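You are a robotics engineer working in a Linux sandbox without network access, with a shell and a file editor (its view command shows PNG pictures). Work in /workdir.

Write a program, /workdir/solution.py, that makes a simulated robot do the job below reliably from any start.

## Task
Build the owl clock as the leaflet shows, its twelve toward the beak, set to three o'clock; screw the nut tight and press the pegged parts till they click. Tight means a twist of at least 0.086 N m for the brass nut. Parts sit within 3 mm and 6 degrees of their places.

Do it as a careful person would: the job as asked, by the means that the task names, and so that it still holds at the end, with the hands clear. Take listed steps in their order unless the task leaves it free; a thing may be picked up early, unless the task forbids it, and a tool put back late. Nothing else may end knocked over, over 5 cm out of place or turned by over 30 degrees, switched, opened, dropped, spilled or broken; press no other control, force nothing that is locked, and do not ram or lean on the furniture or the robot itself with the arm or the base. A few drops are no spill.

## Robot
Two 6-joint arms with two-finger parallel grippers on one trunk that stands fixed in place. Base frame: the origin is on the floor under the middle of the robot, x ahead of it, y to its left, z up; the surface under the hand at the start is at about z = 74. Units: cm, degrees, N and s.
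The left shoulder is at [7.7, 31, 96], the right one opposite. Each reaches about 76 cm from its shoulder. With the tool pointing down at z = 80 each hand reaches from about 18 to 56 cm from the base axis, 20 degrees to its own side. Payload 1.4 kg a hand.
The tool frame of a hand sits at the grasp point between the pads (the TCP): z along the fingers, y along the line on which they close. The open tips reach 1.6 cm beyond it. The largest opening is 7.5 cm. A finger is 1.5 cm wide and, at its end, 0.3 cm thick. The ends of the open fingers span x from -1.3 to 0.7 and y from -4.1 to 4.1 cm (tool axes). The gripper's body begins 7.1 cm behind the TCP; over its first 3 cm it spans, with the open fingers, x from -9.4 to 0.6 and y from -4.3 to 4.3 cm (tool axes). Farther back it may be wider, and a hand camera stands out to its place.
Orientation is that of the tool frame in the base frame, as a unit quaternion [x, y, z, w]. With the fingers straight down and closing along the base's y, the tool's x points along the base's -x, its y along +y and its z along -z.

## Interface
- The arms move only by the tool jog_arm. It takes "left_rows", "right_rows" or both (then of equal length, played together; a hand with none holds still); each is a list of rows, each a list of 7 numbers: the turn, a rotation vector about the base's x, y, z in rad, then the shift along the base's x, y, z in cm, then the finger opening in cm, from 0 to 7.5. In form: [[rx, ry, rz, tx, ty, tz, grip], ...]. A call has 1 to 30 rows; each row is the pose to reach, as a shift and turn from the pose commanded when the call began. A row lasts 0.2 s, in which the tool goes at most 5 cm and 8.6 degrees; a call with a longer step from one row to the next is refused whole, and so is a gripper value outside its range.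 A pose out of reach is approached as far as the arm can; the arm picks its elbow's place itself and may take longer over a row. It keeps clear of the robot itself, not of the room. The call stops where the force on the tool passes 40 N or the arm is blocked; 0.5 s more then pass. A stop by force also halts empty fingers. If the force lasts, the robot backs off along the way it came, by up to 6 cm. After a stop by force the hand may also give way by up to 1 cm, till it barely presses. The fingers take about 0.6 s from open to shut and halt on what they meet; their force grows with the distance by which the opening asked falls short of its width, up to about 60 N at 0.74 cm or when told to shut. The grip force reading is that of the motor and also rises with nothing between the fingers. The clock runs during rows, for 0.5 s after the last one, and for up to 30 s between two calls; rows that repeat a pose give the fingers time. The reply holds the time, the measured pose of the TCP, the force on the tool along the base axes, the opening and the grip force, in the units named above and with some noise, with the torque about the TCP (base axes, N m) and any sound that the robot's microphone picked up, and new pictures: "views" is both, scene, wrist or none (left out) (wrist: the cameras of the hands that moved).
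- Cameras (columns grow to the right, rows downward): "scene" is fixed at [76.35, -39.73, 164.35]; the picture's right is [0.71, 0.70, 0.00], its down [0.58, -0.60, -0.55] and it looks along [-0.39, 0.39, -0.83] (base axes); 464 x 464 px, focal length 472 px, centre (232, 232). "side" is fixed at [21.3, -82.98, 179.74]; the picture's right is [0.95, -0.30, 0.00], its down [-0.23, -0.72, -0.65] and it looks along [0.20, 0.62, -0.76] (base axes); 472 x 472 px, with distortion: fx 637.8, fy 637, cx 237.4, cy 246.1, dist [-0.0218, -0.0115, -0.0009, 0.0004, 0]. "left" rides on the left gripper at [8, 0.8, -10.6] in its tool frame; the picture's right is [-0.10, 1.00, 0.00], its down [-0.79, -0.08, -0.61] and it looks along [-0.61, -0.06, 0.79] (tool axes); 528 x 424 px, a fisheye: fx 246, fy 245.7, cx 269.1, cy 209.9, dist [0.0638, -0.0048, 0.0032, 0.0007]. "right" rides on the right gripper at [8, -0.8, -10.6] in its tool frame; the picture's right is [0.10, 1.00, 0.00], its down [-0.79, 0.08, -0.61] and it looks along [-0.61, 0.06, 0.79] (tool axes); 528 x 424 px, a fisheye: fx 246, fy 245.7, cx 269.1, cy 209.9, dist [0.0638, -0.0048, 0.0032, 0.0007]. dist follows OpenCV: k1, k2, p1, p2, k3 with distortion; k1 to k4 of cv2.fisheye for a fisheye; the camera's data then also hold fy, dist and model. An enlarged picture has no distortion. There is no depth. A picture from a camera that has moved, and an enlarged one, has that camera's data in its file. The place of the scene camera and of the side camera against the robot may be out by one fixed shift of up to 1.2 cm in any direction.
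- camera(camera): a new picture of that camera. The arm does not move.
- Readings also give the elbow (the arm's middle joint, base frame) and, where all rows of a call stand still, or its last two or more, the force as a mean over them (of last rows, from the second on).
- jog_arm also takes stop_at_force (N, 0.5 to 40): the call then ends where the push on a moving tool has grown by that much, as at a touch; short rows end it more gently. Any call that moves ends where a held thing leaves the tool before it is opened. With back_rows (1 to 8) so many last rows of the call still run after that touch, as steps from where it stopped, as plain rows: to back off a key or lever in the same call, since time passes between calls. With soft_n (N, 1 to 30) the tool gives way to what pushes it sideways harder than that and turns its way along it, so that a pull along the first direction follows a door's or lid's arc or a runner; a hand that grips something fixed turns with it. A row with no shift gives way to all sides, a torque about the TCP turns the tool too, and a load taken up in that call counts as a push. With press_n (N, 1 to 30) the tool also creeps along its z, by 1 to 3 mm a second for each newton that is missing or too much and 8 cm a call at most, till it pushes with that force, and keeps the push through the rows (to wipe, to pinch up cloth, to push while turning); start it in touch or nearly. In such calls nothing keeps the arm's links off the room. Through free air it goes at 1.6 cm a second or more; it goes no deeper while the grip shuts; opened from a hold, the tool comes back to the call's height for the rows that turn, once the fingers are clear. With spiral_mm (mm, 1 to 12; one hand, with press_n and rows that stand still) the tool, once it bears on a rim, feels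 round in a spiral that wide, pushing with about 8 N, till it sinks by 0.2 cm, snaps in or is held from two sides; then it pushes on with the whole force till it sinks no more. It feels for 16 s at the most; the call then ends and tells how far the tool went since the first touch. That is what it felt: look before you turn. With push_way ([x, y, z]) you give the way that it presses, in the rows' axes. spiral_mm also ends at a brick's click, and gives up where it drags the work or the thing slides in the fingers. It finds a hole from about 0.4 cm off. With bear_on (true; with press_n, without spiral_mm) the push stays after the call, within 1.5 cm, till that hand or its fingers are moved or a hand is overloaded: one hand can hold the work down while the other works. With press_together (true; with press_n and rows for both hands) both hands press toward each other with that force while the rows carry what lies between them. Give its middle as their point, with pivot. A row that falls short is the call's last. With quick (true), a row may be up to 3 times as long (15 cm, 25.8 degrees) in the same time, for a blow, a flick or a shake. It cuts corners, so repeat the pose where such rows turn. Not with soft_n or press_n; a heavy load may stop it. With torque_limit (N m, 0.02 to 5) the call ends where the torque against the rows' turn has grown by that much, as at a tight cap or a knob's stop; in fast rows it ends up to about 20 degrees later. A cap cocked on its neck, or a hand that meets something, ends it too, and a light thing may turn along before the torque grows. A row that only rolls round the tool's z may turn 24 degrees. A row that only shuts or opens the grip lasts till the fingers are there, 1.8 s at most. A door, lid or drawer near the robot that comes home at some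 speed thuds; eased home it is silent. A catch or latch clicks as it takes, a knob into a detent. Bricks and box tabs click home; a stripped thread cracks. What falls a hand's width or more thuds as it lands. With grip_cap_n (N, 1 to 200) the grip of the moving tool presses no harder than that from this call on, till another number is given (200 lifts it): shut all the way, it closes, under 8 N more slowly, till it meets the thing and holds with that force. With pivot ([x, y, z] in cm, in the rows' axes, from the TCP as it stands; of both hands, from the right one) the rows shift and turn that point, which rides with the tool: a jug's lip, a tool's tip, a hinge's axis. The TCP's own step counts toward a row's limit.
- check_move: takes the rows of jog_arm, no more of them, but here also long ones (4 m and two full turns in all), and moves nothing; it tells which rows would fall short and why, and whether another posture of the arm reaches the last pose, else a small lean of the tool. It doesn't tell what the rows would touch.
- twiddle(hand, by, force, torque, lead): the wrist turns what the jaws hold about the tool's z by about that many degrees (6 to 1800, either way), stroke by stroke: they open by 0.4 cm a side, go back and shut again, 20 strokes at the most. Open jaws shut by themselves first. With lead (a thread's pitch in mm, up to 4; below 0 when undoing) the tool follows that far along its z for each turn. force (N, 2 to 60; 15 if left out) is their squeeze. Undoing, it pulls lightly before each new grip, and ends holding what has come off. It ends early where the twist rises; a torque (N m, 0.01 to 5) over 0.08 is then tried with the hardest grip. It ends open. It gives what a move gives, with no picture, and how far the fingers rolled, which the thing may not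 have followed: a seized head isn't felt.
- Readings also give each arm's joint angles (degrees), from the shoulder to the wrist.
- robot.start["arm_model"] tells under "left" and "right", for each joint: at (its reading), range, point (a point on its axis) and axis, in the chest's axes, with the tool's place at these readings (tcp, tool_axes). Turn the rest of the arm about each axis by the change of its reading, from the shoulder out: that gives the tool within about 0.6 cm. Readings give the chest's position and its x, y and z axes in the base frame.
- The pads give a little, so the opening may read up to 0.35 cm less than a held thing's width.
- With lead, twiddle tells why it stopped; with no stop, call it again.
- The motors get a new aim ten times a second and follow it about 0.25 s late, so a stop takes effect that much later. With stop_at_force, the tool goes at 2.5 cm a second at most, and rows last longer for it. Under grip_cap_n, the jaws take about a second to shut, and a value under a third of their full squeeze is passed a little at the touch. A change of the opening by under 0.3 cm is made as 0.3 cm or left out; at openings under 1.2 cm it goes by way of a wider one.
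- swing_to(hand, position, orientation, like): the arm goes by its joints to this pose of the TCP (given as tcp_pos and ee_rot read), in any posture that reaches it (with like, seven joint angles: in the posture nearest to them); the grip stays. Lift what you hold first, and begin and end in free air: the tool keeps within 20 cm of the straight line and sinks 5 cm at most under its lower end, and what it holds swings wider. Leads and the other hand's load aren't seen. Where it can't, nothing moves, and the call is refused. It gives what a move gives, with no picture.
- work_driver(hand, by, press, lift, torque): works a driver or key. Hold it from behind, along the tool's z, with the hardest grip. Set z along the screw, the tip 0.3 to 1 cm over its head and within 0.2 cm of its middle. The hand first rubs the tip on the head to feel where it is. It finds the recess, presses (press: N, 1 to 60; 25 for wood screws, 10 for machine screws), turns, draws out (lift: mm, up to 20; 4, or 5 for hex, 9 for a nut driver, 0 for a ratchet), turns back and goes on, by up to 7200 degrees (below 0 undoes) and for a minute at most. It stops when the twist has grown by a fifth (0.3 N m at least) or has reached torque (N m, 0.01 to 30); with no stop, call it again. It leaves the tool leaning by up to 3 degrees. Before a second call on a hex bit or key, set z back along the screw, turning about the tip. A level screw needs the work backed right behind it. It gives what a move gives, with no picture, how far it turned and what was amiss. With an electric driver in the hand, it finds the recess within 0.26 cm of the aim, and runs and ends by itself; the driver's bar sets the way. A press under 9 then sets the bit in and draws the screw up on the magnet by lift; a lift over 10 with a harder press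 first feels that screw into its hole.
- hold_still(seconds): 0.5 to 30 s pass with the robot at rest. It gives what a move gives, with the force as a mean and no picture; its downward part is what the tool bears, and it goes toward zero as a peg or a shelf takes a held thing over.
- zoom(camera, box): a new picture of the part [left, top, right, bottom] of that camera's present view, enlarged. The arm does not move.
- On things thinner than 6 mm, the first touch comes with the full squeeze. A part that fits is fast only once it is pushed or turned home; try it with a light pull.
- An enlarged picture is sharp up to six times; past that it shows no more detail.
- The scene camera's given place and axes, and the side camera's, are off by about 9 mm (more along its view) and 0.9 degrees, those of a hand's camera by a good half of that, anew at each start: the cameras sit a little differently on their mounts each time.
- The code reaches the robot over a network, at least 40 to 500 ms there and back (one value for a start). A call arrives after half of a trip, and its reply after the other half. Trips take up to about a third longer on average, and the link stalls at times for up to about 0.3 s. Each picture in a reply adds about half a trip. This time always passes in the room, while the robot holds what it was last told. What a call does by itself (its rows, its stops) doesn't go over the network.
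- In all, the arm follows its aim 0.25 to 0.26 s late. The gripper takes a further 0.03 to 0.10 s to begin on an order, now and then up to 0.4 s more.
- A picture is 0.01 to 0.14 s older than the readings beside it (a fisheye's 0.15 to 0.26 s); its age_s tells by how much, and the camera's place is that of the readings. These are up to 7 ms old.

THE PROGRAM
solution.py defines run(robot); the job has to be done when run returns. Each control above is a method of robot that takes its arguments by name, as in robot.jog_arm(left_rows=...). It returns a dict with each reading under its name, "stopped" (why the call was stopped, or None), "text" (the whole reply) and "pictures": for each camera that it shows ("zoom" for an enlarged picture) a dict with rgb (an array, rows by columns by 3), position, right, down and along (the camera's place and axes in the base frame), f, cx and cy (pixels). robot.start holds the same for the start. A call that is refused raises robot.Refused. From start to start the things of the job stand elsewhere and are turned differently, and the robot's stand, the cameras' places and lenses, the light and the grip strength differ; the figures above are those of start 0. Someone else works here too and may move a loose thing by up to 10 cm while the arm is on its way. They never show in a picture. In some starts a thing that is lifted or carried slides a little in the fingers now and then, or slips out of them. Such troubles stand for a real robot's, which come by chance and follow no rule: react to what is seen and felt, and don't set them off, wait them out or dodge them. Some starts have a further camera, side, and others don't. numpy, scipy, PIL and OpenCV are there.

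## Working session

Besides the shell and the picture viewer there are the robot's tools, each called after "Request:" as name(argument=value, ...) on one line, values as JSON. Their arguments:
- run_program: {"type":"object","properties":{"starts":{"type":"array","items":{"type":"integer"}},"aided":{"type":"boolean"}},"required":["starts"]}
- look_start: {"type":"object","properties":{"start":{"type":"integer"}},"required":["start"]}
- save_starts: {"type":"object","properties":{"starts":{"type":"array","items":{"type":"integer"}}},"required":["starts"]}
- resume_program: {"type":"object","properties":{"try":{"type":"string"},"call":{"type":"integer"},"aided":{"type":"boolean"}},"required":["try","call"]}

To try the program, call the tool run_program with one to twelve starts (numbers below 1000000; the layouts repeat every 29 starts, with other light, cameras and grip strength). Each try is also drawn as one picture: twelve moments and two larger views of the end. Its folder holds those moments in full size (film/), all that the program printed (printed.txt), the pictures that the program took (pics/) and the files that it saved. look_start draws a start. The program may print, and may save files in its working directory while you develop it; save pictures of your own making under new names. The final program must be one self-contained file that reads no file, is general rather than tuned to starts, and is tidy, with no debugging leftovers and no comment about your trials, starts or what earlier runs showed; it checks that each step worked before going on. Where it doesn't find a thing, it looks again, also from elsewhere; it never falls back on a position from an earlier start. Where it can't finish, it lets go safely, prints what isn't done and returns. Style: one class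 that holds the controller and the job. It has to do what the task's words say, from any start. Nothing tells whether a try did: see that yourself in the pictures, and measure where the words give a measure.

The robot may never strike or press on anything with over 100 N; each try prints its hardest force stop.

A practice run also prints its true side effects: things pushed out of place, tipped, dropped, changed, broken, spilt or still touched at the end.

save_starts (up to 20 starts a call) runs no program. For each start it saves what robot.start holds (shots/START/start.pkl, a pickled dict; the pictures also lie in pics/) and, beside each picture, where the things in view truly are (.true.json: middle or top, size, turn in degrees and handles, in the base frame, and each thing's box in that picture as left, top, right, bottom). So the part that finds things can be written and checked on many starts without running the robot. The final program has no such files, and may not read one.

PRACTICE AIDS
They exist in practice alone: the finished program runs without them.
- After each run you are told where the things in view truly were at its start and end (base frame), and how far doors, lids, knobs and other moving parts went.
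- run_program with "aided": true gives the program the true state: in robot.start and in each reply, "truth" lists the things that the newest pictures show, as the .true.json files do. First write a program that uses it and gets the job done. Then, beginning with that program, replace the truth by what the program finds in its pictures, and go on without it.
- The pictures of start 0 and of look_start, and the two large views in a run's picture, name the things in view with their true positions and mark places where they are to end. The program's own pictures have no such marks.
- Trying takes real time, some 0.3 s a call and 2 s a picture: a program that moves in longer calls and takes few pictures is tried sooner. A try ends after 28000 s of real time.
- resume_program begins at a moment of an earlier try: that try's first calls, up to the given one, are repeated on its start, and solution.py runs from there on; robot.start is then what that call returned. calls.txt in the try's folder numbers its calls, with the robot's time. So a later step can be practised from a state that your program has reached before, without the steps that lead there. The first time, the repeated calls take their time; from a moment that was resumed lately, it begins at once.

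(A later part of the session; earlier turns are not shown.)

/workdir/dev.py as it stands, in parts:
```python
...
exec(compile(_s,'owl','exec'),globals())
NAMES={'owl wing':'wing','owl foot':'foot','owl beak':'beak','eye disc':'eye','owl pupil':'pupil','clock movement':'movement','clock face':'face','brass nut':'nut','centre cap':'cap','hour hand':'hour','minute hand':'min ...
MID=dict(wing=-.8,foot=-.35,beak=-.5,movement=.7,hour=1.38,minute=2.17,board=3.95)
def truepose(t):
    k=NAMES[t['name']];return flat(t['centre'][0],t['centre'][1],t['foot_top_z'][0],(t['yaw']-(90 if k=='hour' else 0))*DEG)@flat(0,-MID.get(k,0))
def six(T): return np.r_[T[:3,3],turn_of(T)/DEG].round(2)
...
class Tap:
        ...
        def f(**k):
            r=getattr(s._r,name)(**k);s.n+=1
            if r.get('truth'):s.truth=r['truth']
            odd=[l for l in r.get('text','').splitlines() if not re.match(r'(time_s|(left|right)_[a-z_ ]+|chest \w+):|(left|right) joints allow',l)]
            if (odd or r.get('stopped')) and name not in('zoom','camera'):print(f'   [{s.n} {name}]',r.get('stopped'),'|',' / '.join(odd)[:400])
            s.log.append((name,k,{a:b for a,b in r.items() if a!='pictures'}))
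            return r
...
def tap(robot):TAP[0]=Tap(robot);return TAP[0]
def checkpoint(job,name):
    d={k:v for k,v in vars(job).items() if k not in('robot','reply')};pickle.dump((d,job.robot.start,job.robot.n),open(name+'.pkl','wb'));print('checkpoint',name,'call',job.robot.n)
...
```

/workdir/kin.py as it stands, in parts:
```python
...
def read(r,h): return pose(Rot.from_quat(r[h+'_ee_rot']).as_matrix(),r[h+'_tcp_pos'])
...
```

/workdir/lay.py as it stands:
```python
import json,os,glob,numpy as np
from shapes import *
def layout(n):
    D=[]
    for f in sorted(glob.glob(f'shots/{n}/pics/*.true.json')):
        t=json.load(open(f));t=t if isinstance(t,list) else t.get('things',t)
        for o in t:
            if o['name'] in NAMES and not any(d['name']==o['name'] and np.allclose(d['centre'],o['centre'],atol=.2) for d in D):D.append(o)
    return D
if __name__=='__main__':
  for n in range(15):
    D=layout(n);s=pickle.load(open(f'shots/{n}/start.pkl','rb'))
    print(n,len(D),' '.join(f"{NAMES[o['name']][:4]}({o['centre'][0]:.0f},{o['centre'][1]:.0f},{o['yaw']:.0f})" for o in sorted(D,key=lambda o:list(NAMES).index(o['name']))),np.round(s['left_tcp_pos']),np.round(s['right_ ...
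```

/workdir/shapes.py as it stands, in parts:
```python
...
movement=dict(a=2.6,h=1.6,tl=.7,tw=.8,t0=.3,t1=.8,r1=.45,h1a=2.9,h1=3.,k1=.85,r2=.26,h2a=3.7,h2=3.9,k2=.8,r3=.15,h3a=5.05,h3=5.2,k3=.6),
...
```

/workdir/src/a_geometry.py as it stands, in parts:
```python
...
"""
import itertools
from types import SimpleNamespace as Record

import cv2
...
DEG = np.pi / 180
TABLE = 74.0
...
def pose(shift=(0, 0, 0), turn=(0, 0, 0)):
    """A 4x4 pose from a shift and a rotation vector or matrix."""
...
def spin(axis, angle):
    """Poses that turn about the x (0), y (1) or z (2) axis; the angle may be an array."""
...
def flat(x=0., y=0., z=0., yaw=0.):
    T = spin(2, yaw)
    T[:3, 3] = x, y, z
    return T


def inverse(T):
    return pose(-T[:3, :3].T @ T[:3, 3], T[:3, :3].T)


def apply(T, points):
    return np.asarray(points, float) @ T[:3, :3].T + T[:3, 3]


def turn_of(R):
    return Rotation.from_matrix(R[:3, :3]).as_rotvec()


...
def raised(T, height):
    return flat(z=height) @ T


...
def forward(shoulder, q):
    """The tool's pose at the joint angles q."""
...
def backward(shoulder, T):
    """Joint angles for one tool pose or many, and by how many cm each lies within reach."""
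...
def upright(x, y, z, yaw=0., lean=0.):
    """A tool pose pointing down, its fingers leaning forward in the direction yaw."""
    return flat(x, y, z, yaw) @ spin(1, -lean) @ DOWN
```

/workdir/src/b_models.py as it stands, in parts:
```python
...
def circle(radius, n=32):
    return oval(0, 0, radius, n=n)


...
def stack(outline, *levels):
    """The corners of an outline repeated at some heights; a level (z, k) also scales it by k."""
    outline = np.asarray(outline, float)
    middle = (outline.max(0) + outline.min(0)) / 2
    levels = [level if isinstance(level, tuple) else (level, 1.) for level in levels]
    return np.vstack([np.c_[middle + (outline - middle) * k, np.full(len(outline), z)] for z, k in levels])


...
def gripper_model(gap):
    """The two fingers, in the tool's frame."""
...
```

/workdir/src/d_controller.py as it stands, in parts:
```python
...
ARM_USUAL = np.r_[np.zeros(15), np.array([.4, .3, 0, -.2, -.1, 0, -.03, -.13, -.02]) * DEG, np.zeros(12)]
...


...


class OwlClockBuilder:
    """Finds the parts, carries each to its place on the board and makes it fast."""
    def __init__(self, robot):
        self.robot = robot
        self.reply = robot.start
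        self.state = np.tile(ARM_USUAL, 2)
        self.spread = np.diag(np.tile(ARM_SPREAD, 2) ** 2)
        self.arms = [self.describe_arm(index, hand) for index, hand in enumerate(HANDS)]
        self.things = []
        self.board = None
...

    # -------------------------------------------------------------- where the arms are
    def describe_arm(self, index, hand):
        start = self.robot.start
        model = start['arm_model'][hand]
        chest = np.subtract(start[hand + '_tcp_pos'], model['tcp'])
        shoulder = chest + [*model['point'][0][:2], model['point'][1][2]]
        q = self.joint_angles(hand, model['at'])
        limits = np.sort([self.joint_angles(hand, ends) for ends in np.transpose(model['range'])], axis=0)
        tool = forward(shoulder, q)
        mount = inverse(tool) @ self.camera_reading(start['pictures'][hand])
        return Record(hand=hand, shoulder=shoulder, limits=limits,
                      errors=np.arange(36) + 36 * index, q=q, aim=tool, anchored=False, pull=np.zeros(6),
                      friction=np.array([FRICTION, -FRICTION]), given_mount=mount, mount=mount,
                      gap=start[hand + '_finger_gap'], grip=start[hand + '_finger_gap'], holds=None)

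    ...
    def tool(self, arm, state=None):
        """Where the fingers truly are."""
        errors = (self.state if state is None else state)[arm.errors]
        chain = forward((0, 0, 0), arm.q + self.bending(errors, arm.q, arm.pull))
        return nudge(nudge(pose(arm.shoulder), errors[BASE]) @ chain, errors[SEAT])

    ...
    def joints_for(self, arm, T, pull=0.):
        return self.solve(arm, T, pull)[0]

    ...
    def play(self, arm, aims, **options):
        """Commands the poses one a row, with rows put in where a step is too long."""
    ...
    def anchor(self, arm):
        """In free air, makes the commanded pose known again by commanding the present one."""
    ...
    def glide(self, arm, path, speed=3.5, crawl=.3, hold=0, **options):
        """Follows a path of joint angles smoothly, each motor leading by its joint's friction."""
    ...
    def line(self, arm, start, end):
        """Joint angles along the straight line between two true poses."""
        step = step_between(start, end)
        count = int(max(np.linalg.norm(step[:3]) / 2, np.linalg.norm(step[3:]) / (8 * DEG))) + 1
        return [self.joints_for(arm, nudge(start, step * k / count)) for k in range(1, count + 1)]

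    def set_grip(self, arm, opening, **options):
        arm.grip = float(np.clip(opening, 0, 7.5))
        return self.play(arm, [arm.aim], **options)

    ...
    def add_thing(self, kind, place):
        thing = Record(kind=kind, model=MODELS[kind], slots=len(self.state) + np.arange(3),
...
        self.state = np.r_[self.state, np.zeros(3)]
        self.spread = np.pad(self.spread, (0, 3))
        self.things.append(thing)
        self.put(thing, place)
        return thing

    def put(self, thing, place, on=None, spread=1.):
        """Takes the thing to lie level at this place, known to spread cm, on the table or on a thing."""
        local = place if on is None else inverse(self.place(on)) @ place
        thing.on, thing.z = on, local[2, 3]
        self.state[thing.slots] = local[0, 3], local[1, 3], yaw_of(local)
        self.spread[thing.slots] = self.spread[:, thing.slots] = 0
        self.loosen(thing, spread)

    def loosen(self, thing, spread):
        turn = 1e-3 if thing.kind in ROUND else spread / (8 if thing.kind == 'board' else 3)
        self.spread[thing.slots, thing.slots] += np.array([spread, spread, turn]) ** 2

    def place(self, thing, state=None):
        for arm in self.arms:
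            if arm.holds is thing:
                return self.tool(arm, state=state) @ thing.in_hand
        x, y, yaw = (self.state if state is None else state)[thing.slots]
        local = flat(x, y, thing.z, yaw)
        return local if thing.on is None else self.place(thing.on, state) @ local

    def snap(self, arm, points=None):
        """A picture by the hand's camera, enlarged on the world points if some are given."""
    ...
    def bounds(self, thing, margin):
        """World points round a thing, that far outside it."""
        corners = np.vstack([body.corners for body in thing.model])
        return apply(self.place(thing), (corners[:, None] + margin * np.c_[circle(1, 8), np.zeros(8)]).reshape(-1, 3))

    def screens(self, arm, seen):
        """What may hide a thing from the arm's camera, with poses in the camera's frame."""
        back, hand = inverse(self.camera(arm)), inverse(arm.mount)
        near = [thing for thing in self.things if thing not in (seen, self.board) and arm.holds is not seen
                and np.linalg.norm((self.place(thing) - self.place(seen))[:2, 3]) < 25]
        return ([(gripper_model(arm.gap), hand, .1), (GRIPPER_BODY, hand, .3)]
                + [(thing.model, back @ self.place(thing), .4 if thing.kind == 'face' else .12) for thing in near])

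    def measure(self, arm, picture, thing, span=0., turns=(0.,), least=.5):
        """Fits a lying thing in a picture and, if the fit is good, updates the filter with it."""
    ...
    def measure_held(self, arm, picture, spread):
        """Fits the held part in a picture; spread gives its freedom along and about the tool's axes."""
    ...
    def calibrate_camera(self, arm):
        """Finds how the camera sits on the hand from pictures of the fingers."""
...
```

```bash
cd /workdir && head -32 $(ls -d runs/* | tail -1)/printed.txt | sed 's/np.float64//g;s/np.int64//g' | cut -c1-220
```

```text
right mount [ 0.36 -0.05  0.44 -0.31 -0.04 -0.36] 0.9849624060150376
arrive [ 0.68  0.35  0.55 -0.2   1.12 -0.11] fix [-0.25 -0.33  0.32  1.63 -1.8  -1.29] ((0.94), (484), (1.4))
arrive [ 0.18  0.23  0.49 -0.47  0.17 -0.08] fix [-0.42 -0.14  0.12  0.21  0.23 -1.16] ((0.84), (307), (1.8))
arrive [ 0.43  0.14  0.33 -0.15  0.77 -0.14] fix [ 0.02  0.02  0.01  0.05 -0.02 -0.83] ((0.93), (499), (1.5))
arrive [-0.03 -0.29  0.49  0.68 -0.15  0.33] fix [ 0.05  0.1  -0.06 -0.25  0.06 -0.42] ((0.95), (241), (2.3))
arrive [ 0.14  0.06 -0.03 -0.41 -0.13  0.03] fix [ 0.09 -0.05 -0.03  0.25  0.09 -0.09] ((0.96), (482), (0.5))
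arrive [ 0.36  0.2   0.32 -0.14  0.41  0.26] fix [ 0.11 -0.01  0.03  0.05  0.01  0.1 ] ((0.9), (387), (0.8))
[[ -2.71   6.46  -3.87  -0.33  -0.95   0.15]
 [ -0.19   0.26  -0.01  -0.21  -1.59   0.67]
 [  0.     0.03   0.01   0.4    0.31   0.  ]
 [ -0.28  -0.11   0.01  -0.05  -0.06  -0.01]
 [-13.33 -10.87  -0.25   0.14   0.05  -2.41]
 [  0.     0.01   0.02   0.02  -0.02   0.01]] [-0.047  0.113 -0.067 -0.233 -0.19  -0.004]
parked [ 27.87 -44.82  95.02] [ 30.259   7.07  104.235  69.461  91.427  26.989]
left mount [-0.17  0.03 -0.2  -0.09  0.27 -0.11] 0.9841269841269841
arrive [-0.1   0.06  0.02  0.02  0.01 -0.17] fix [ 0.19  0.4  -0.01 -1.29  1.92 -4.36] ((0.98), (562), (2.5))
arrive [ 0.19 -0.25  0.56  0.58  0.34 -0.06] fix [ 0.23 -0.21  0.06  0.26  0.51 -0.16] ((0.92), (459), (1.7))
arrive [ 0.19  0.13  0.34 -0.52  0.42 -0.03] fix [-0.11 -0.04 -0.02 -0.36  0.08  0.02] ((0.94), (499), (1.3))
arrive [ 0.31 -0.22  0.17  0.01  0.59  0.14] fix [ 0.17 -0.14 -0.03  0.17  0.08 -0.33] ((0.95), (428), (1.0))
arrive [ 0.13 -0.36  0.42  0.66  0.   -0.04] fix [ 0.11 -0.18  0.06  0.09  0.48 -0.02] ((0.96), (455), (1.4))
arrive [ 0.08  0.23  0.09 -0.21 -0.13  0.24] fix [-0.09 -0.03 -0.02  0.16  0.03 -0.04] ((0.96), (500), (0.4))
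arrive [ 0.62  0.1   0.25 -0.45  0.97  0.12] fix [-0.07  0.01  0.03 -0.06 -0.08 -0.01] ((0.95), (456), (4.0))
[[ 28.75  -8.64 -18.96  -0.18  -0.74   0.05]
 [ -0.04   0.12   0.27   2.25   1.23   0.88]
 [  0.     0.01   0.03   0.44   0.32   0.  ]
 [ -0.23  -0.09   0.01  -0.11  -0.11  -0.06]
 [ -6.48  -9.42  -0.24   0.08   0.05  -3.7 ]
 [ -0.04   0.01  -0.02  -0.04   0.04   0.01]] [ 0.502 -0.151 -0.331 -0.113 -0.164 -0.004]
parked [27.79 44.9  95.11] [-30.101   5.825 104.22   67.695  89.098 -34.9  ]
checkpoint cal call 46
0.3 3 3 mean [-0.    0.41  0.51 -0.18  0.05  0.07 -0.31  0.14 -0.49] std [0.085 0.183 0.231 0.132 0.112 0.104 0.099 0.065 0.07 ]
0.15 0.5 3 mean [ 0.    0.32  0.79 -0.44  0.07  0.12 -0.33  0.15 -0.54] std [0.079 0.199 0.319 0.215 0.082 0.115 0.064 0.062 0.074]
```

```bash
cd /workdir
cat > src/c_task.py <<'E'
# ------------------------------------------------------------------ grasps and places

def grasp_table(kind):
    """Ways to hold a part: the point between the pads, the fingers' heading, the width, the
    heights between which the pads bear, and a cost."""
    def ways(x, y, headings, width, low, high, cost=0.):
        return [Record(x=x, y=y, heading=h * DEG, width=width, low=low, high=high, cost=cost) for h in headings]

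    any_way = range(0, 360, 15)
    if kind == 'wing':
        return ways(0, 0, (90, 270), 3.53, .17, .9)
    if kind == 'foot':
        return ways(0, -.35, (0, 180), 2.88, .17, .85) + ways(0, -1.05, (90, 270), 3.66, .17, .85, 1)
    if kind == 'beak':
        return (ways(0, -.53, (0, 180), 2.81, .2, 1.2, .3) + ways(-.22, .24, (64.3, 244.3), 2.49, .2, 1.2)
                + ways(.22, .24, (115.7, 295.7), 2.49, .2, 1.2))
    if kind == 'movement':
        return ways(0, 0, (90, 270), 5.1, .8, 1.6) + ways(0, 0, any_way, .99, 1.75, 2.7, 3)
    if kind == 'face':
        return [way for h in any_way for side in (-90, 90)
                for way in ways(5.8 * np.cos(h * DEG), 5.8 * np.sin(h * DEG), [h + side], .6, .58, 1.3)]
    if kind in ('hour', 'minute'):
        return [way for h in any_way for across in [abs(np.cos(h * DEG))]
                for way in (ways(0, 0, [h], 1.57, .17, .75, across) if across < .6 else ways(0, 0, [h], 1.57, .36, .75, 3))]
    width, high = dict(eye=(5.2, .9), pupil=(2.39, .95), nut=(2.4, .75), cap=(1.29, .75))[kind]
    return ways(0, 0, any_way, width, .17, high)


def tool_on_part(way, lean):
    """The tool's pose in the part's frame, with the pads' bearing patch centred on the grasp point."""
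    profile = np.array([[.796, 0, -1.222], [.779, 0, 1.47], [-.292, 0, 1.508], [-1.378, 0, .272]])
    ahead, _, up = apply(upright(0, 0, 0, lean=lean), profile).T
    tip = up.argmin()
    level = up[tip] + .6 * (way.high - way.low)
    middle = (np.interp(level, up[tip::-1], ahead[tip::-1]) + np.interp(level, up[tip:], ahead[tip:])) / 2
    return flat(way.x, way.y, way.low, way.heading) @ upright(-middle, 0, -up[tip], lean=lean)


LEANS = np.array([0, 8, 16, 24, 32, 39, 45]) * DEG
GRASPS = {kind: [Record(**vars(way), lean=lean, tool=tool_on_part(way, lean))
                 for way in grasp_table(kind) for lean in LEANS] for kind in MODELS if kind != 'board'}


def step(kind, x, y, z, top, yaw=0.):
    """A part's place on the board, and the height of the peg or shaft over which it has to pass."""
    return Record(kind=kind, place=flat(x, y, z, yaw), top=top, part=None)


def leaflet_steps():
    return [step('wing', 8.8, .7, 1.2, 2.1), step('wing', -8.8, .7, 1.2, 2.1),
            step('foot', 3.4, -8.1, 1.2, 2.1), step('foot', -3.4, -8.1, 1.2, 2.1),
            step('beak', 0, 8.3, 1.2, 2.1),
            step('eye', 3.6, 11.5, 1.2, 2.9), step('eye', -3.6, 11.5, 1.2, 2.9),
            step('pupil', 3.6, 11.5, 2.1, 2.9), step('pupil', -3.6, 11.5, 2.1, 2.9),
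            step('movement', 0, 0, 1.2, 1.83), step('face', 0, 0, 2.8, 6.4), step('nut', 0, 0, 3.2, 6.4),
            step('hour', 0, 0, 4.1, 6.4, -90 * DEG), step('minute', 0, 0, 4.95, 6.4), step('cap', 0, 0, 5.75, 6.4)]


E
cat > src/e_planning.py <<'E'

    # -------------------------------------------------------------- keeping clear

    def relief(self, without=(), margin=.25):
        """A map of the heights of the lying things, each grown by the margin."""
        heights = np.full(MAP_SHAPE, TABLE, 'f4')
        lying = [thing for thing in self.things if thing not in (*without, *(arm.holds for arm in self.arms))]
        solids = [apply(self.place(thing), body.corners) for thing in lying for body in thing.model]
        for corners in sorted(solids, key=lambda corners: corners[:, 2].max()):
            outline = cv2.convexHull(map_cells(corners).astype('i4')[:, ::-1].copy())
            cv2.fillConvexPoly(heights, outline, float(corners[:, 2].max()))
        size = 2 * int(round(margin / MAP_CELL)) + 1
        return cv2.dilate(heights, cv2.getStructuringElement(cv2.MORPH_ELLIPSE, (size, size)))

    @staticmethod
    def clearance(heights, tools, points):
        """How far points, riding with one tool pose or many, stay above a map of heights."""
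        world = points @ np.swapaxes(tools[..., :3, :3], -1, -2) + tools[..., None, :3, 3]
        cells = map_cells(world)
        return (world[..., 2] - heights[cells[..., 0], cells[..., 1]]).min(-1)

    @staticmethod
    def hand_points(arm, *gaps):
        """Points on the fingers at these openings and on the camera, in the tool's frame."""
        camera = arm.mount[:3, 3] + stack(box(0, 0, 1.1), -1.1, 1.1)
        return np.vstack([FINGER_POINTS * [1, side, 1] + [0, side * gap / 2, 0]
                          for gap in gaps for side in (-1, 1)] + [camera])

    def load_points(self, arm):
        """Points on the hand and on what it holds, in the tool's frame."""
        points = self.hand_points(arm, arm.gap, arm.grip)
        if arm.holds is None:
            return points
        return np.vstack([points] + [apply(arm.holds.in_hand, body.points[::4]) for body in arm.holds.model])

    def park(self, arm):
        self.travel(arm, upright(27, arm.shoulder[1] * 1.5, 94, np.sign(arm.shoulder[1]) * 35 * DEG), 88)

    def use(self, arm):
        """Gives this arm the table: the other one goes aside."""
        for other in self.arms:
            if other is not arm and other is not self.parked:
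                self.park(other)
                self.parked = other

    def travel(self, arm, goal, height=0., **options):
        """Rises over what lies on the way, swings across by the joints and comes down to the goal."""
        self.anchor(arm)
        start = self.tool(arm)
        q0, q1 = arm.q, self.joints_for(arm, goal)
        shares = np.linspace(0, 1, int(np.abs(q1 - q0).max() / (2 * DEG)) + 2)
        swing = np.array([forward(arm.shoulder, q0 + share * (q1 - q0)) for share in shares])
        swing[:, :3, 3] += np.outer(1 - shares, (start - swing[0])[:3, 3]) + np.outer(shares, (goal - swing[-1])[:3, 3])
        above = self.clearance(self.relief(margin=1.5), swing, self.load_points(arm))
        height = max(height, (swing[:, 2, 3] - above).max() + 1.3)
        swing[:, 2, 3] = np.interp(shares, (0, 1), (max(height, start[2, 3]), max(height, goal[2, 3])))
        first, last = (raised(T, max(0, height - T[2, 3])) for T in (start, goal))
        path = [*self.line(arm, start, first), *self.joints_for(arm, swing[1:-1]), *self.line(arm, last, last)]
        return self.glide(arm, path + self.line(arm, last, goal), **options)

    def shift(self, arm, goal, **options):
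        """Goes straight to the goal."""
        return self.glide(arm, self.line(arm, self.tool(arm), goal), **options)

    def approach(self, arm, goal, rise=1.):
        """Comes down on the goal so that every joint arrives from a known side, and learns its lag."""
        q = self.joints_for(arm, goal)
        descent = q - self.joints_for(arm, raised(goal, rise))
        ways = np.where(np.abs(descent) > .2 * DEG, np.sign(descent), 1)
        q = self.joints_for(arm, goal, ways)
        pitching = np.array([0, 1, 1, 1, 0, 0])
        run_up = ways * np.maximum(np.abs(descent) + .8 * DEG * pitching, 1.6 * DEG)
        away = q - run_up
        away[1] -= max(0, goal[2, 3] + rise - self.tool_height(arm, away)) / 35
        self.glide(arm, self.line(arm, self.tool(arm), raised(self.tool(arm), max(0, goal[2, 3] + rise - self.tool(arm)[2, 3])))
                   + [away - ways * (1 - pitching) * .3 * DEG], speed=1.5)
        self.glide(arm, [q - run_up * (.55 * pitching), q], speed=.6, crawl=.5, hold=1)
        side = (ways < 0).astype(int)
        arm.friction[side, np.arange(6)] += .6 * np.clip(q - arm.q, -.8 * DEG, .8 * DEG)

    def tool_height(self, arm, q):
        return self.tool(arm)[2, 3] + (forward(arm.shoulder, q) - forward(arm.shoulder, arm.q))[2, 3]

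    # -------------------------------------------------------------- planning

    @staticmethod
    def openings(grasp):
        """The openings with which the fingers may come down round a part, the widest first."""
        return [min(7.5, grasp.width + spare) for spare in (2., 1.1)]

    def grasp_costs(self, arm, grasps, places, maps, spare):
        """For a part lying at each of the places, what each grasp costs; inf where it can't be done."""
        tools = places[..., None, :, :] @ np.array([grasp.tool for grasp in grasps])
        room = np.minimum(self.room(arm, tools), self.room(arm, raised(tools, 3)) + .1)
        costs = np.where(room > 0, 4 * (1 - np.minimum(room, 1)) ** 2, np.inf)
        for index, grasp in enumerate(grasps):
            points = self.hand_points(arm, grasp.width, min(7.5, grasp.width + spare))
            for heights, penalty in zip(maps, (np.inf, 1.5)):
                open_ = np.isfinite(costs[..., index])
                if open_.any():
                    blocked = self.clearance(heights, tools[..., index, :, :][open_], points) < .05
                    costs[..., index][open_] += np.where(blocked, penalty, 0)
        return costs

    def goal_of(self, job):
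        """Where a step's part belongs. The parts on the shaft are centred on the movement."""
        goal = self.place(self.board) @ job.place
        if job.top > 6:
            goal[:2, 3] = self.place(self.named('movement')[0])[:2, 3]
        return goal

    def named(self, kind):
        return [thing for thing in self.things if thing.kind == kind]

    def placing_costs(self, arm, job, part):
        """What each grasp costs at a step's place, and the turn that a round part should have there."""
        grasps = GRASPS[job.kind]
        maps = [self.relief([part], margin) for margin in (.2, .5)]
        costs = self.grasp_costs(arm, grasps, self.goal_of(job)[None], maps, .9)[0]
        costs += [grasp.cost + ((grasp.lean / DEG - 5) / 10) ** 2 for grasp in grasps]
        turns = np.zeros(len(grasps))
        if job.kind in ROUND:
            best = costs.reshape(-1, len(LEANS)).argmin(0) * len(LEANS) + np.arange(len(LEANS))
            best = np.resize(best, len(grasps))
            turns = np.array([grasps[b].heading - grasp.heading for b, grasp in zip(best, grasps)])
            costs = costs[best]
        return costs, turns

    def free_spots(self, part):
        """Poses on the free table, between the things, where the part could be laid down."""
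        outlines = [apply(self.place(thing), body.corners)[:, :2] for thing in self.things for body in thing.model]
        self.known_table = cv2.convexHull(np.vstack(outlines + [self.known_table]).astype('f4'))[:, 0]
        yaws = [0] if part.kind in ROUND else np.arange(0, 360, 20) * DEG
        spots = np.array([flat(x, y, TABLE, yaw) for x in np.arange(24, 56, 2.) for y in np.arange(-34, 56, 2.)
                          if cv2.pointPolygonTest(self.known_table, (x, y), True) > 3 for yaw in yaws])
        points = np.vstack([body.points[::3] for body in part.model] + [np.zeros((1, 3))]) * [1, 1, 0]
        return spots[self.clearance(self.relief([part], 1.6), spots, points) > -.01]

    def plan(self, job, part):
        """The cheapest next move for a part: to its place, or to a spot where it can be taken anew."""
        grasps, here = GRASPS[job.kind], self.place(part)
        maps = [self.relief([part], margin) for margin in (.3, .9)]
        plans, picks, ends = [], [], []
        for arm in self.arms:
            picking = self.grasp_costs(arm, grasps, here[None], maps, 1.1)[0]
            placing, turns = self.placing_costs(arm, job, part)
            best = (picking + placing).argmin()
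            plans.append(Record(cost=picking[best] + placing[best], arm=arm, grasp=grasps[best], turn=turns[best], spot=None))
            picking += [grasp.cost / 3 + (grasp.lean / DEG / 35) ** 2 for grasp in grasps]
            picks += [(picking[k], arm, grasps[k]) for k in picking.argsort()[:5] if np.isfinite(picking[k])]
            ends += [(placing[k], arm, grasps[k]) for k in placing.argsort()[:24] if np.isfinite(placing[k])]
        least = min((end[0] for end in ends), default=np.inf) + REGRASP_COST
        if picks and min(plan.cost for plan in plans) > least:
            spots = self.free_spots(part)
            onward = np.min([cost + self.grasp_costs(arm, [grasp], spots, maps, 1.1)[:, 0]
                             for cost, arm, grasp in ends], axis=0)
            onward += np.linalg.norm(spots[:, :2, 3] - here[:2, 3], axis=1) / 60
            order = onward.argsort()[:400]
            for cost, arm, grasp in picks:
                yaws = np.arange(0, 360, 30) * DEG if job.kind in ROUND else np.zeros(1)
                turned = spots[order, None] @ spin(2, yaws)
                total = cost + onward[order, None] + self.grasp_costs(arm, [grasp], turned, maps, 1.1)[..., 0]
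                best = np.unravel_index(total.argmin(), total.shape)
                plans.append(Record(cost=total[best] + REGRASP_COST, arm=arm, grasp=grasp, turn=0., spot=turned[best]))
        return min(plans, key=lambda plan: plan.cost)
E
python3 - <<'E'
s=open('src/d_controller.py').read()
a=s.index("    def travel(self");b=s.index("    def set_grip")
s=s[:a]+s[b:]
s=s.replace("FRICTION = np.array([.5, 1.8, 1.25, 1., .8, .8]) * DEG\n","""FRICTION = np.array([.5, 1.3, 1.1, .8, .75, .75]) * DEG
MAP_CELL, MAP_CORNER, MAP_SHAPE = .2, np.array([0, -75]), (475, 825)
FINGER_POINTS = np.unique((np.vstack([body.points for body in gripper_model(0)[2:]]) / .35).round(), axis=0,
                          return_index=True)[1]
FINGER_POINTS = np.vstack([body.points for body in gripper_model(0)[2:]])[FINGER_POINTS]
FINGER_POINTS = FINGER_POINTS[FINGER_POINTS[:, 2] > -5]
REGRASP_COST = 3.


def map_cells(points):
    cells = np.round((points[..., :2] - MAP_CORNER) / MAP_CELL).astype(int)
    return np.clip(cells, 0, np.array(MAP_SHAPE) - 1)
""")
s=s.replace("        self.board = None\n","        self.board = None\n        self.parked = None\n        self.known_table = np.zeros((0, 2))\n").replace("anchored=True, pull","anchored=False, pull")
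s=s.replace("on=None, z=TABLE, in_hand=None, done=False)","on=None, z=TABLE, in_hand=None, done=False, number=len(self.things))")
open('src/d_controller.py','w').write(s)
s=open('src/a_geometry.py').read()
s=s.replace("import itertools\nfrom types import SimpleNamespace as Record\n","import itertools\nfrom types import SimpleNamespace as Record\n")
open('src/a_geometry.py','w').write(s)
E
cat > t2.py <<'E'
from dev import *
from lay import layout
print(len(FINGER_POINTS))
for n in map(int,sys.argv[1:]):
    j=OwlClockBuilder(Record(start=pickle.load(open(f'shots/{n}/start.pkl','rb'))))
    for t in layout(n):j.add_thing(NAMES[t['name']],truepose(t))
    j.board=j.named('board')[0];out=[];t0=time.time()
    for job in leaflet_steps():
        part=[p for p in j.named(job.kind) if not p.done][0];s=job.kind+':'
        for k in range(3):
            p=j.plan(job,part)
            if not np.isfinite(p.cost):s+='NONE';break
            s+=f"{p.arm.hand[0]}{p.grasp.lean/DEG:.0f}"
            if p.spot is None:s+=f"={p.cost:.1f}";break
            s+=f"({p.spot[0,3]:.0f},{p.spot[1,3]:.0f})";j.put(part,p.spot)
        j.put(part,j.goal_of(job),j.board);part.done=True;out.append(s)
    print(n,round(time.time()-t0),' '.join(out))
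E
python3 t2.py 0 1 4 10 11
```

```text
160Traceback (most recent call last):
  File "/workdir/t2.py", line 11, in <module>
    p=j.plan(job,part)
  File "owl", line 968, in plan
    maps = [self.relief([part], margin) for margin in (.3, .9)]
            ~~~~~~~~~~~^^^^^^^^^^^^^^^^
  File "owl", line 833, in relief
    lying = [thing for thing in self.things if thing not in (*without, *(arm.holds for arm in self.arms))]
                                               ^^^^^^^^^^^^^^^^^^^^^^^^^^^^^^^^^^^^^^^^^^^^^^^^^^^^^^^^^^
ValueError: The truth value of an array with more than one element is ambiguous. Use a.any() or a.all()
```

```bash
cd /workdir && python3 - <<'E'
s=open('src/e_planning.py').read()
s=s.replace("def relief(self, without=(), margin=.25):","def lying(self, without=None):\n        return [thing for thing in self.things\n                if thing is not without and all(thing is not arm.holds for arm in self.arms)]\n\n    def relief(self, without=None, margin=.25):")
s=s.replace("        lying = [thing for thing in self.things if thing not in (*without, *(arm.holds for arm in self.arms))]\n","").replace("for thing in lying for","for thing in self.lying(without) for").replace("self.relief([part],","self.relief(part,")
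open('src/e_planning.py','w').write(s)
s=open('src/d_controller.py').read()
s=s.replace("if thing not in (seen, self.board) and arm.holds is not seen","if thing is not seen and thing is not self.board and arm.holds is not seen").replace(", number=len(self.things))",")")
open('src/d_controller.py','w').write(s)
E
python3 t2.py 0 1 2 3 4 5 6 7 8 9 10 11 12 13 14
```

```text
160
0 21 wing:r16=2.9 wing:r0(36,-8)l8=0.1 foot:r24(54,-20)r8=0.1 foot:r8=0.1 beak:r0(36,-10)l8=0.1 eye:l16=1.3 eye:r0(34,-12)l8=0.1 pupil:r39(42,-4)l8=0.1 pupil:l39(54,26)l8=0.1 movement:l8=0.1 face:l8=0.1 nut:NONE hour:l39(54,28)l8=0.3 minute:l0=0.8 cap:l8=1.6
1 16 wing:r0(38,-12)l16=1.4 wing:r0(36,-10)l8=0.1 foot:r16=1.2 foot:r24(44,-2)l8=0.1 beak:r0(36,-10)l0=3.1 eye:r45(44,-12)l32=7.3 eye:l24=3.9 pupil:r0(46,-14)l32=7.3 pupil:l24=3.7 movement:l8=0.1 face:l8=0.1 nut:NONE hour:l0=1.4 minute:l45(54,38)l8=0.1 cap:l8=0.1
2 8 wing:r8=0.1 wing:r0(34,-10)l8=0.1 foot:l8=0.1 foot:r16=1.2 beak:r0(32,-14)l0=0.3 eye:r0(44,-6)l16=1.2 eye:r0(32,-12)l8=0.1 pupil:l0=0.7 pupil:l16=2.0 movement:l8=0.1 face:l8=0.1 nut:NONE hour:l8=1.8 minute:l8=0.3 cap:l32(54,32)l8=0.1
3 6 wing:r16=2.9 wing:r24(34,-10)l8=0.1 foot:r8=1.1 foot:r0(34,-12)l8=0.1 beak:l8=0.4 eye:l0=0.4 eye:r0(36,-10)l8=0.1 pupil:l0=0.4 pupil:r0(34,-12)l8=0.1 movement:l8=0.1 face:l8=0.1 nut:NONE hour:l0=0.3 minute:l8=0.1 cap:l8=1.6
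4 9 wing:NONE wing:r8(40,-6)l8=0.1 foot:r32=13.1 foot:r24=3.6 beak:r0(38,-10)l16=2.7 eye:r16(46,-8)l24=3.7 eye:r0(38,-8)l8=0.1 pupil:r32(48,-6)l24=3.7 pupil:r0(38,-8)l8=0.1 movement:l24=8.9 face:l0(48,46)l0=0.5 nut:NONE hour:l24=6.6 minute:l24=8.4 cap:l24=6.8
5 12 wing:l32(48,4)l8=0.1 wing:r45(48,4)l8=0.1 foot:r0(38,-8)l8=0.1 foot:r0(36,-10)l8=0.1 beak:l0=0.3 eye:l8=0.1 eye:r24(46,0)l8=0.1 pupil:l8=0.1 pupil:r0(42,-4)l8=0.1 movement:l39(50,54)l8=0.1 face:l8=0.1 nut:NONE hour:l8=0.6 minute:l8=3.1 cap:l0=2.8
6 9 wing:r8=0.1 wing:NONE foot:r32(52,-12)r8=0.1 foot:r8=0.1 beak:l8=1.9 eye:r0(38,-12)l16=2.5 eye:r0(38,-8)l8=0.2 pupil:r0(40,-10)l16=2.8 pupil:r45(40,-8)l0=0.3 movement:l8=3.1 face:l8=0.1 nut:NONE hour:l24(50,54)l8=1.6 minute:l8=0.1 cap:l8=1.6
7 9 wing:l8(44,2)l8=0.1 wing:r0(36,-10)l8=0.1 foot:r24(46,2)l8=0.1 foot:l8=0.1 beak:l16=1.5 eye:r0(42,-8)l16=2.0 eye:r39(48,2)l0=0.5 pupil:r24(50,2)l16=2.2 pupil:r0(40,-8)l0=0.7 movement:l8=0.1 face:l8=0.1 nut:NONE hour:l8=2.7 minute:l39(54,38)l8=0.1 cap:l39(54,32)l8=0.1
8 13 wing:r45(36,0)l8=0.1 wing:r32(34,-4)l8=0.1 foot:l8=0.1 foot:r0(36,-6)l8=0.1 beak:l16=1.2 eye:r0(36,-14)l24=3.6 eye:l16=1.5 pupil:r0(42,-12)l24=3.6 pupil:r0(38,-12)l16=1.7 movement:l8=0.1 face:l32(54,50)l8=0.1 nut:NONE hour:l39(54,42)l8=1.6 minute:l8=3.1 cap:l8=0.1
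9 13 wing:r45(50,-8)r8=0.1 wing:NONE foot:r8=0.1 foot:r8=0.1 beak:r16=2.7 eye:l16=2.5 eye:r0(32,-12)l8=0.1 pupil:r16=3.4 pupil:r0(36,-10)l8=0.1 movement:l8=0.1 face:l8=0.1 nut:NONE hour:l24(54,26)l8=1.6 minute:l8=0.1 cap:l8=0.1
10 6 wing:r45(44,-6)l16=1.2 wing:r0(40,-6)l8=0.1 foot:r16=1.2 foot:r24(40,-6)l8=0.1 beak:r24(46,-6)l24=5.1 eye:r45(46,-8)l24=6.8 eye:r0(42,-12)l24=4.0 pupil:r45(48,-6)l24=7.2 pupil:r0(40,-14)l24=4.1 movement:l8=0.1 face:l0=1.4 nut:NONE hour:l0=0.3 minute:l8=2.2 cap:l16=3.3
11 5 wing:r8=0.2 wing:r32(38,20)l8=0.1 foot:r8=0.1 foot:r8=0.1 beak:r0(38,-12)l16=3.2 eye:l45(54,20)l24=5.4 eye:r45(42,-12)l24=3.6 pupil:r32=7.3 pupil:r39(44,-10)l24=3.6 movement:l8=0.1 face:l8=0.1 nut:NONE hour:l8=0.6 minute:l0=1.2 cap:NONE
12 5 wing:r0(40,-16)l32=10.5 wing:NONE foot:r8=0.6 foot:r8=0.1 beak:r0(36,-10)l8=0.1 eye:r45(34,-8)l8=0.1 eye:r39(34,-8)l8=0.1 pupil:r0(36,-10)l8=0.1 pupil:l16=1.3 movement:l8=0.5 face:l0=1.3 nut:NONE hour:l0=3.3 minute:l0=0.8 cap:l0=1.9
13 15 wing:r24=3.8 wing:r0(36,-10)l8=0.1 foot:r8=1.0 foot:l8=1.1 beak:l8=0.1 eye:r16(44,-2)l8=0.1 eye:r0(34,-12)l8=0.1 pupil:r0(36,-10)l8=0.1 pupil:l32(50,6)l8=0.1 movement:l0=3.5 face:l32(54,48)l8=0.1 nut:NONE hour:l0=0.3 minute:l8=3.1 cap:l8=1.6
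14 8 wing:r0(36,-34)r8=0.1 wing:r39(30,-16)l0=0.4 foot:r0=0.9 foot:r8=0.1 beak:r0(30,-14)l8=0.4 eye:l16=1.8 eye:r0(30,-14)l8=0.1 pupil:r16=3.3 pupil:r16(40,-6)l8=0.1 movement:l8=3.1 face:l8=0.1 nut:NONE hour:l8=0.6 minute:l16=1.2 cap:l8=1.6
```

```bash
cd /workdir && python3 - <<'E'
s=open('src/e_planning.py').read()
a=s.index("        solids = [apply(self.place(thing), body.corners)");b=s.index("        size = 2 * int(round(margin")
s=s[:a]+'''        solids = [(apply(self.place(thing), body.corners), body.opaque)
                  for thing in self.lying(without) for body in thing.model]
        for corners, filled in sorted(solids, key=lambda item: item[0][:, 2].max()):
            outline = cv2.convexHull(map_cells(corners).astype('i4')[:, ::-1].copy())
            cv2.drawContours(heights, [outline], 0, float(corners[:, 2].max()), cv2.FILLED if filled else 1)
'''+s[b:]
s=s.replace("""    def approach(self""","""    def creep(self, arm, shift, pace=.5, hold=1, **options):
        \"\"\"Shifts the commanded pose, so that joints that are under way keep their lag.\"\"\"
        count = int(np.linalg.norm(shift) / pace) + 1
        aims = [pose(np.multiply(shift, k / count)) @ arm.aim for k in range(1, count + 1)]
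        return self.play(arm, aims + aims[-1:] * hold, **options)

    def approach(self""")
open('src/e_planning.py','w').write(s)
E
cat > src/f_skills.py <<'E'

    # -------------------------------------------------------------- taking and laying down

    def look_at(self, arm, thing, span=0.):
        picture = self.snap(arm, None if thing is self.board else self.bounds(thing, 1 + span))
        turns = [0.] if thing.kind in ROUND or not span else np.arange(-2, 3) * 6 * DEG
        return self.measure(arm, picture, thing, span, turns)

    def pick(self, arm, part, grasp):
        """Takes a part with a grasp and lifts it a little. Returns whether it is in the hand."""
        self.use(arm)
        goal = self.place(part) @ grasp.tool
        heights = self.relief(part, .5)
        arm.grip = next((gap for gap in self.openings(grasp)
                         if self.clearance(heights, goal, self.hand_points(arm, gap)) > .05), self.openings(grasp)[-1])
        above = grasp.high - grasp.low + .6
        self.travel(arm, raised(goal, 5), hold=1)
        if not self.look_at(arm, part, 1.8):
            return False
        for _ in range(4):
            self.approach(arm, raised(self.place(part) @ grasp.tool, above))
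            if not self.look_at(arm, part):
                return False
            miss = (self.place(part) @ grasp.tool - self.tool(arm))[:3, 3]
            log('pick hover', miss)
            if np.linalg.norm(miss[:2]) < .22:
                break
        for _ in range(3):
            drop = (self.place(part) @ grasp.tool - self.tool(arm))[2, 3]
            if drop < -.07:
                self.creep(arm, [0, 0, drop])
        log('pick at', six(inverse(self.place(part) @ grasp.tool) @ self.tool(arm)))
        self.set_grip(arm, 0, grip_cap_n=30)
        log('gap', arm.gap, grasp.width, self.reply[arm.hand + '_gripper_force'])
        self.loosen(part, .3)
        self.look_at(arm, part, .6)
        part.in_hand = inverse(self.tool(arm)) @ self.place(part)
        log('in hand', six(grasp.tool @ part.in_hand))
        arm.holds = part
        self.shift(arm, raised(self.tool(arm), 1.5), hold=1)
        fit = self.measure_held(arm, self.snap(arm, self.bounds(part, 1)), HELD_SPREAD)
        log('lifted', six(grasp.tool @ part.in_hand), fit and fit.score)
        return bool(fit)

    def let_go(self, arm, on=None, spare=1.):
        part = arm.holds
        place = self.place(part)
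        arm.holds = None
        self.put(part, place, on, .3)
        self.set_grip(arm, arm.gap + spare)

    def lay_down(self, arm, spot):
        part = arm.holds
        self.travel(arm, raised(spot @ inverse(part.in_hand), 2.5), hold=1)
        self.approach(arm, raised(spot @ inverse(part.in_hand), .8))
        self.creep(arm, [0, 0, TABLE - self.place(part)[2, 3] - .2])
        self.let_go(arm)
        part.z = TABLE
        self.shift(arm, raised(self.tool(arm), 3), hold=1)
        return self.look_at(arm, part, .8)
E
sed -i 's/^REGRASP_COST = 3./REGRASP_COST = 3.\nHELD_SPREAD = np.array([.04, .03, .04, .6 * DEG, 1.5 * DEG, 1.5 * DEG])/' src/d_controller.py
cat >> dev.py <<'E'
def log(*a):print(f'[{TAP[0].n if TAP[0] else 0}]',*[np.round(x,2) if isinstance(x,(np.ndarray,float,np.floating)) else x for x in a])
def rel(j,kind):
    "true pose of the named things in the true board frame"
    T=[t for t in j.robot.truth if t['name']=='owl board']
    if not T:return None
    B=inverse(truepose(T[0]));return [(six(B@truepose(t))[[0,1,2,5]].tolist(),t['tilt']) for t in j.robot.truth if NAMES[t['name']]==kind and np.linalg.norm((B@truepose(t))[:2,3])<13]
def force(j,arm):return np.array(j.reply.get(arm.hand+'_mean force') or j.reply[arm.hand+'_contact_force'])
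E
cat > exp.py <<'E'
from dev import *
def setup(robot):
    j=OwlClockBuilder(tap(robot));L,R=j.arms
    for t in robot.start['truth']:j.add_thing(NAMES[t['name']],truepose(t)@flat(z=74-t['foot_top_z'][0]))
    j.board=B=j.named('board')[0];j.steps=leaflet_steps()
    for arm in (R,L):
        s=1 if arm is L else -1;j.use(arm)
        j.travel(arm,upright(36,s*35,90));j.calibrate_camera(arm)
        c=flat(0,-12*(s<0))@j.place(B)@flat(0,4)
        for dx,dy,z,yaw,lean in[(0,0,88,0,8),(-2,3,84,-50,0),(-2,-3,84,50,0),(2,0,86,0,20),(-4,-4,82,-100,0),(-4,4,86,90,-8),(-6,0,81,10,8)]:
            az=np.arctan2(c[1,3]-s*30,c[0,3]-6);G=upright(c[0,3]+dx,c[1,3]+dy,z,az+yaw*DEG,lean*DEG)
            if j.room(arm,G)<0:continue
            j.travel(arm,G,hold=1);f=j.measure(arm,j.snap(arm),B,span=2.5 if z==88 else 0)
            if not f:log('board fit failed')
    return j
def fetch(j,job):
    part=min([p for p in j.named(job.kind) if not p.done],key=lambda p:j.plan(job,p).cost)
    for k in range(4):
        p=j.plan(job,part);log('plan',job.kind,p.arm.hand,p.grasp.heading/DEG,p.grasp.lean/DEG,p.cost,None if p.spot is None else six(p.spot))
        if not j.pick(p.arm,part,p.grasp):raise RuntimeError('pick failed')
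        if p.spot is None:return p,part
        log('laid',bool(j.lay_down(p.arm,p.spot)))
def offset(j,arm,goal):
    "held part relative to its goal: world shift, rotation"
    P=j.place(arm.holds);return np.r_[(P-goal)[:3,3],turn_of(P@inverse(goal))/DEG]
def look(j,arm,job,goal):
    part=arm.holds;base=j.board if job.top<6 else j.named('movement')[0]
    a=j.measure(arm,j.snap(arm),j.board)
    pic=j.snap(arm,np.vstack([j.bounds(part,1),apply(goal,stack(circle(2.5),0))]))
    b=j.measure_held(arm,pic,HELD_SPREAD);c=j.measure(arm,pic,base)
    return [f and round(float(f.score),2) for f in(a,b,c)]
def hover(j,p,job):
    arm=p.arm;part=arm.holds;goal=lambda:j.goal_of(job)@flat(yaw=p.turn);h=job.top-job.place[2,3]
    j.travel(arm,raised(goal()@inverse(part.in_hand),h+2),hold=1);log('above',look(j,arm,job,goal()),offset(j,arm,goal()))
    for k in range(5):
        j.approach(arm,raised(goal()@inverse(part.in_hand),h+.3));s=look(j,arm,job,goal());e=offset(j,arm,goal());log('hover',s,e)
        if np.linalg.norm(e[:2])<.07:break
    return goal,h
E
cat > solution.py <<'E'
import sys
sys.path.insert(0,'/workdir')
from exp import *
def run(robot):
    j=setup(robot);checkpoint(j,'cal')
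    job=j.steps[0];p,part=fetch(j,job);arm=p.arm;j.p=p;checkpoint(j,'held')
    goal,h=hover(j,p,job);checkpoint(j,'hover')
    for k in range(10):
        j.creep(arm,[0,0,-.5 if k else -.8],hold=2);log('down',offset(j,arm,goal()),force(j,arm),(backward(arm.shoulder,arm.aim)[0]-arm.q)/DEG)
        if k%2==0:log(look(j,arm,job,goal()),offset(j,arm,goal()),rel(j,job.kind))
        if force(j,arm)[2]>28:break
    j.let_go(arm,j.board);j.shift(arm,raised(j.tool(arm),4));j.snap(arm);log(rel(j,job.kind))
E
python3 -c "import exp"
```

```text
(no output)
```

Request:
run_program(starts=[0], aided=true)

```text
start 0: the program ran to its end; ended at 177 s after 107 calls; force stops 0; side effects: none; picture: runs/013_start0/film.png
truly, at the start (base frame, cm): owl board middle [42.3, 11.5, 75.4], turned -82.0 degrees; clock face middle [35.6, 58.2, 74.7], turned -36.0 degrees; eye disc middle [43.1, -7.9, 74.4], turned 108.0 degrees; eye disc middle [34.0, -17.5, 74.4], turned -165.0 degrees; clock movement middle [32.5, 40.9, 76.6], turned -1.0 degrees; brass nut middle [41.3, 44.9, 74.4], turned 159.0 degrees; hour hand middle [64.0, 26.0, 74.4], turned -113.0 degrees; minute hand middle [41.4, 31.7, 74.4], turned 53.0 degrees; centre cap middle [53.8, 44.8, 74.5], turned -7.0 degrees; owl wing middle [54.6, -8.1, 74.4], turned -112.0 degrees; owl pupil middle [64.0, -11.4, 74.7], turned 104.0 degrees; owl foot middle [60.0, -19.7, 74.5], turned 34.0 degrees; owl wing middle [46.9, -17.6, 74.4], turned -60.0 degrees; owl pupil middle [63.0, 5.2, 74.7], turned -121.0 degrees; owl foot middle [53.1, -27.2, 74.5], turned -144.0 degrees; owl beak middle [38.1, -36.2, 74.6], turned 2.0 degrees
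truly, at the end (base frame, cm): owl board middle [42.3, 11.5, 75.4], turned -82.0 degrees; clock face middle [35.6, 58.2, 74.7], turned -36.0 degrees; eye disc middle [43.1, -7.9, 74.4], turned 108.0 degrees; eye disc middle [34.0, -17.5, 74.4], turned -165.0 degrees; clock movement middle [32.5, 40.9, 76.6], turned -1.0 degrees; brass nut middle [41.3, 44.9, 74.4], turned 159.0 degrees; hour hand middle [64.0, 26.0, 74.4], turned -113.0 degrees; minute hand middle [41.4, 31.7, 74.4], turned 53.0 degrees; centre cap middle [53.8, 44.8, 74.5], turned -7.0 degrees; owl wing middle [54.6, -8.1, 74.4], turned -112.0 degrees; owl pupil middle [64.0, -11.4, 74.7], turned 104.0 degrees; owl foot middle [60.0, -19.7, 74.5], turned 34.0 degrees; owl wing middle [39.7, 2.3, 76.5], turned -82.0 degrees; owl pupil middle [63.0, 5.2, 74.7], turned -121.0 degrees; owl foot middle [53.1, -27.2, 74.5], turned -144.0 degrees; owl beak middle [38.1, -36.2, 74.6], turned 2.0 degrees
checkpoint cal call 50
[50] plan wing right 90.0 8.0 0.09 None
[56] pick hover [ 0.08  0.17 -1.31]
[57] pick at [ 0.1  -0.12 -0.07 -0.03  0.22 -0.08]
[58] gap 3.44 3.53 29.3
[59] in hand [-0.    0.19  0.02 -0.03 -0.02 -0.31]
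[61] lifted [-0.    0.19  0.01  0.52 -0.44 -0.38] 0.8
checkpoint held call 61
[64] above [0.95, 0.79, 1.0] [-0.03 -0.08  2.88 -0.02  0.51  0.4 ]
[68] hover [0.99, 0.7, 0.98] [-0.11 -0.29  0.96 -0.22  0.51  0.01]
[72] hover [0.98, 0.68, 0.92] [ 0.14 -0.19  1.27  0.26  0.08 -0.1 ]
[76] hover [0.99, 0.67, 0.95] [ 0.02 -0.17  0.94 -0.31 -0.   -0.29]
[80] hover [0.97, 0.68, 0.9] [ 0.18 -0.07  1.53  0.36 -0.17 -0.25]
[84] hover [0.97, 0.67, 0.94] [ 0.19  0.02  1.15 -0.21  0.1  -0.08]
checkpoint hover call 84
[85] down [ 0.17  0.1   0.9  -0.11 -0.02  0.02] [0.29 0.49 6.08] [ 0.2   1.61  1.81 -1.91  0.81  0.5 ]
[87] [0.97, 0.67, 0.94] [ 0.19  0.04  0.92 -0.12  0.03 -0.05] [([8.75, 0.89, 2.1, 0.0], 0)]
[88] down [ 0.17  0.09  0.89 -0.04  0.04  0.01] [-0.39  0.63  7.68] [ 0.18  2.13  1.97 -2.57  0.72  0.5 ]
[89] down [ 0.17  0.1   0.86 -0.05  0.05  0.01] [ 1.7   1.89 10.3 ] [ 0.19  2.61  2.19 -3.27  0.72  0.5 ]
[91] [0.97, 0.67, 0.94] [ 0.2   0.04  0.9  -0.04  0.03 -0.04] [([8.75, 0.89, 2.1, 0.0], 0)]
[92] down [ 0.22  0.03  0.9  -0.03  0.01 -0.05] [ 1.03  1.25 11.7 ] [ 0.14  3.19  2.28 -3.96  0.73  0.49]
[93] down [ 0.21  0.04  0.88  0.04  0.07 -0.07] [ 3.08  3.04 13.81] [ 0.12  3.76  2.36 -4.59  0.64  0.49]
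[95] [0.97, 0.67, 0.96] [ 0.19  0.03  0.89  0.1   0.02 -0.03] [([8.75, 0.89, 2.1, 0.0], 0)]
[96] down [ 0.21  0.06  0.88  0.13  0.03 -0.05] [ 2.13  1.63 15.15] [ 0.14  4.32  2.42 -5.2   0.63  0.49]
[97] down [0.2  0.1  0.85 0.22 0.07 0.07] [ 0.72  1.11 17.08] [ 0.14  4.88  2.47 -5.77  0.53  0.39]
[99] [0.97, 0.67, 0.94] [0.2  0.04 0.88 0.17 0.04 0.02] [([8.75, 0.89, 2.1, 0.0], 0)]
[100] down [0.19 0.11 0.85 0.2  0.07 0.11] [-1.62 -1.22 18.27] [ 0.15  5.42  2.53 -6.42  0.53  0.39]
[101] down [0.17 0.11 0.83 0.2  0.07 0.12] [-3.36 -2.6  19.49] [ 0.16  6.04  2.5  -7.01  0.53  0.39]
[103] [0.98, 0.67, 0.91] [0.2  0.07 0.87 0.24 0.04 0.08] [([8.75, 0.89, 2.1, 0.0], 0)]
[104] down [0.23 0.08 0.84 0.28 0.06 0.04] [-4.4  -3.76 21.37] [ 0.11  6.62  2.51 -7.59  0.45  0.38]
[107] [([8.75, 0.89, 2.1, 0.0], 0)]
```

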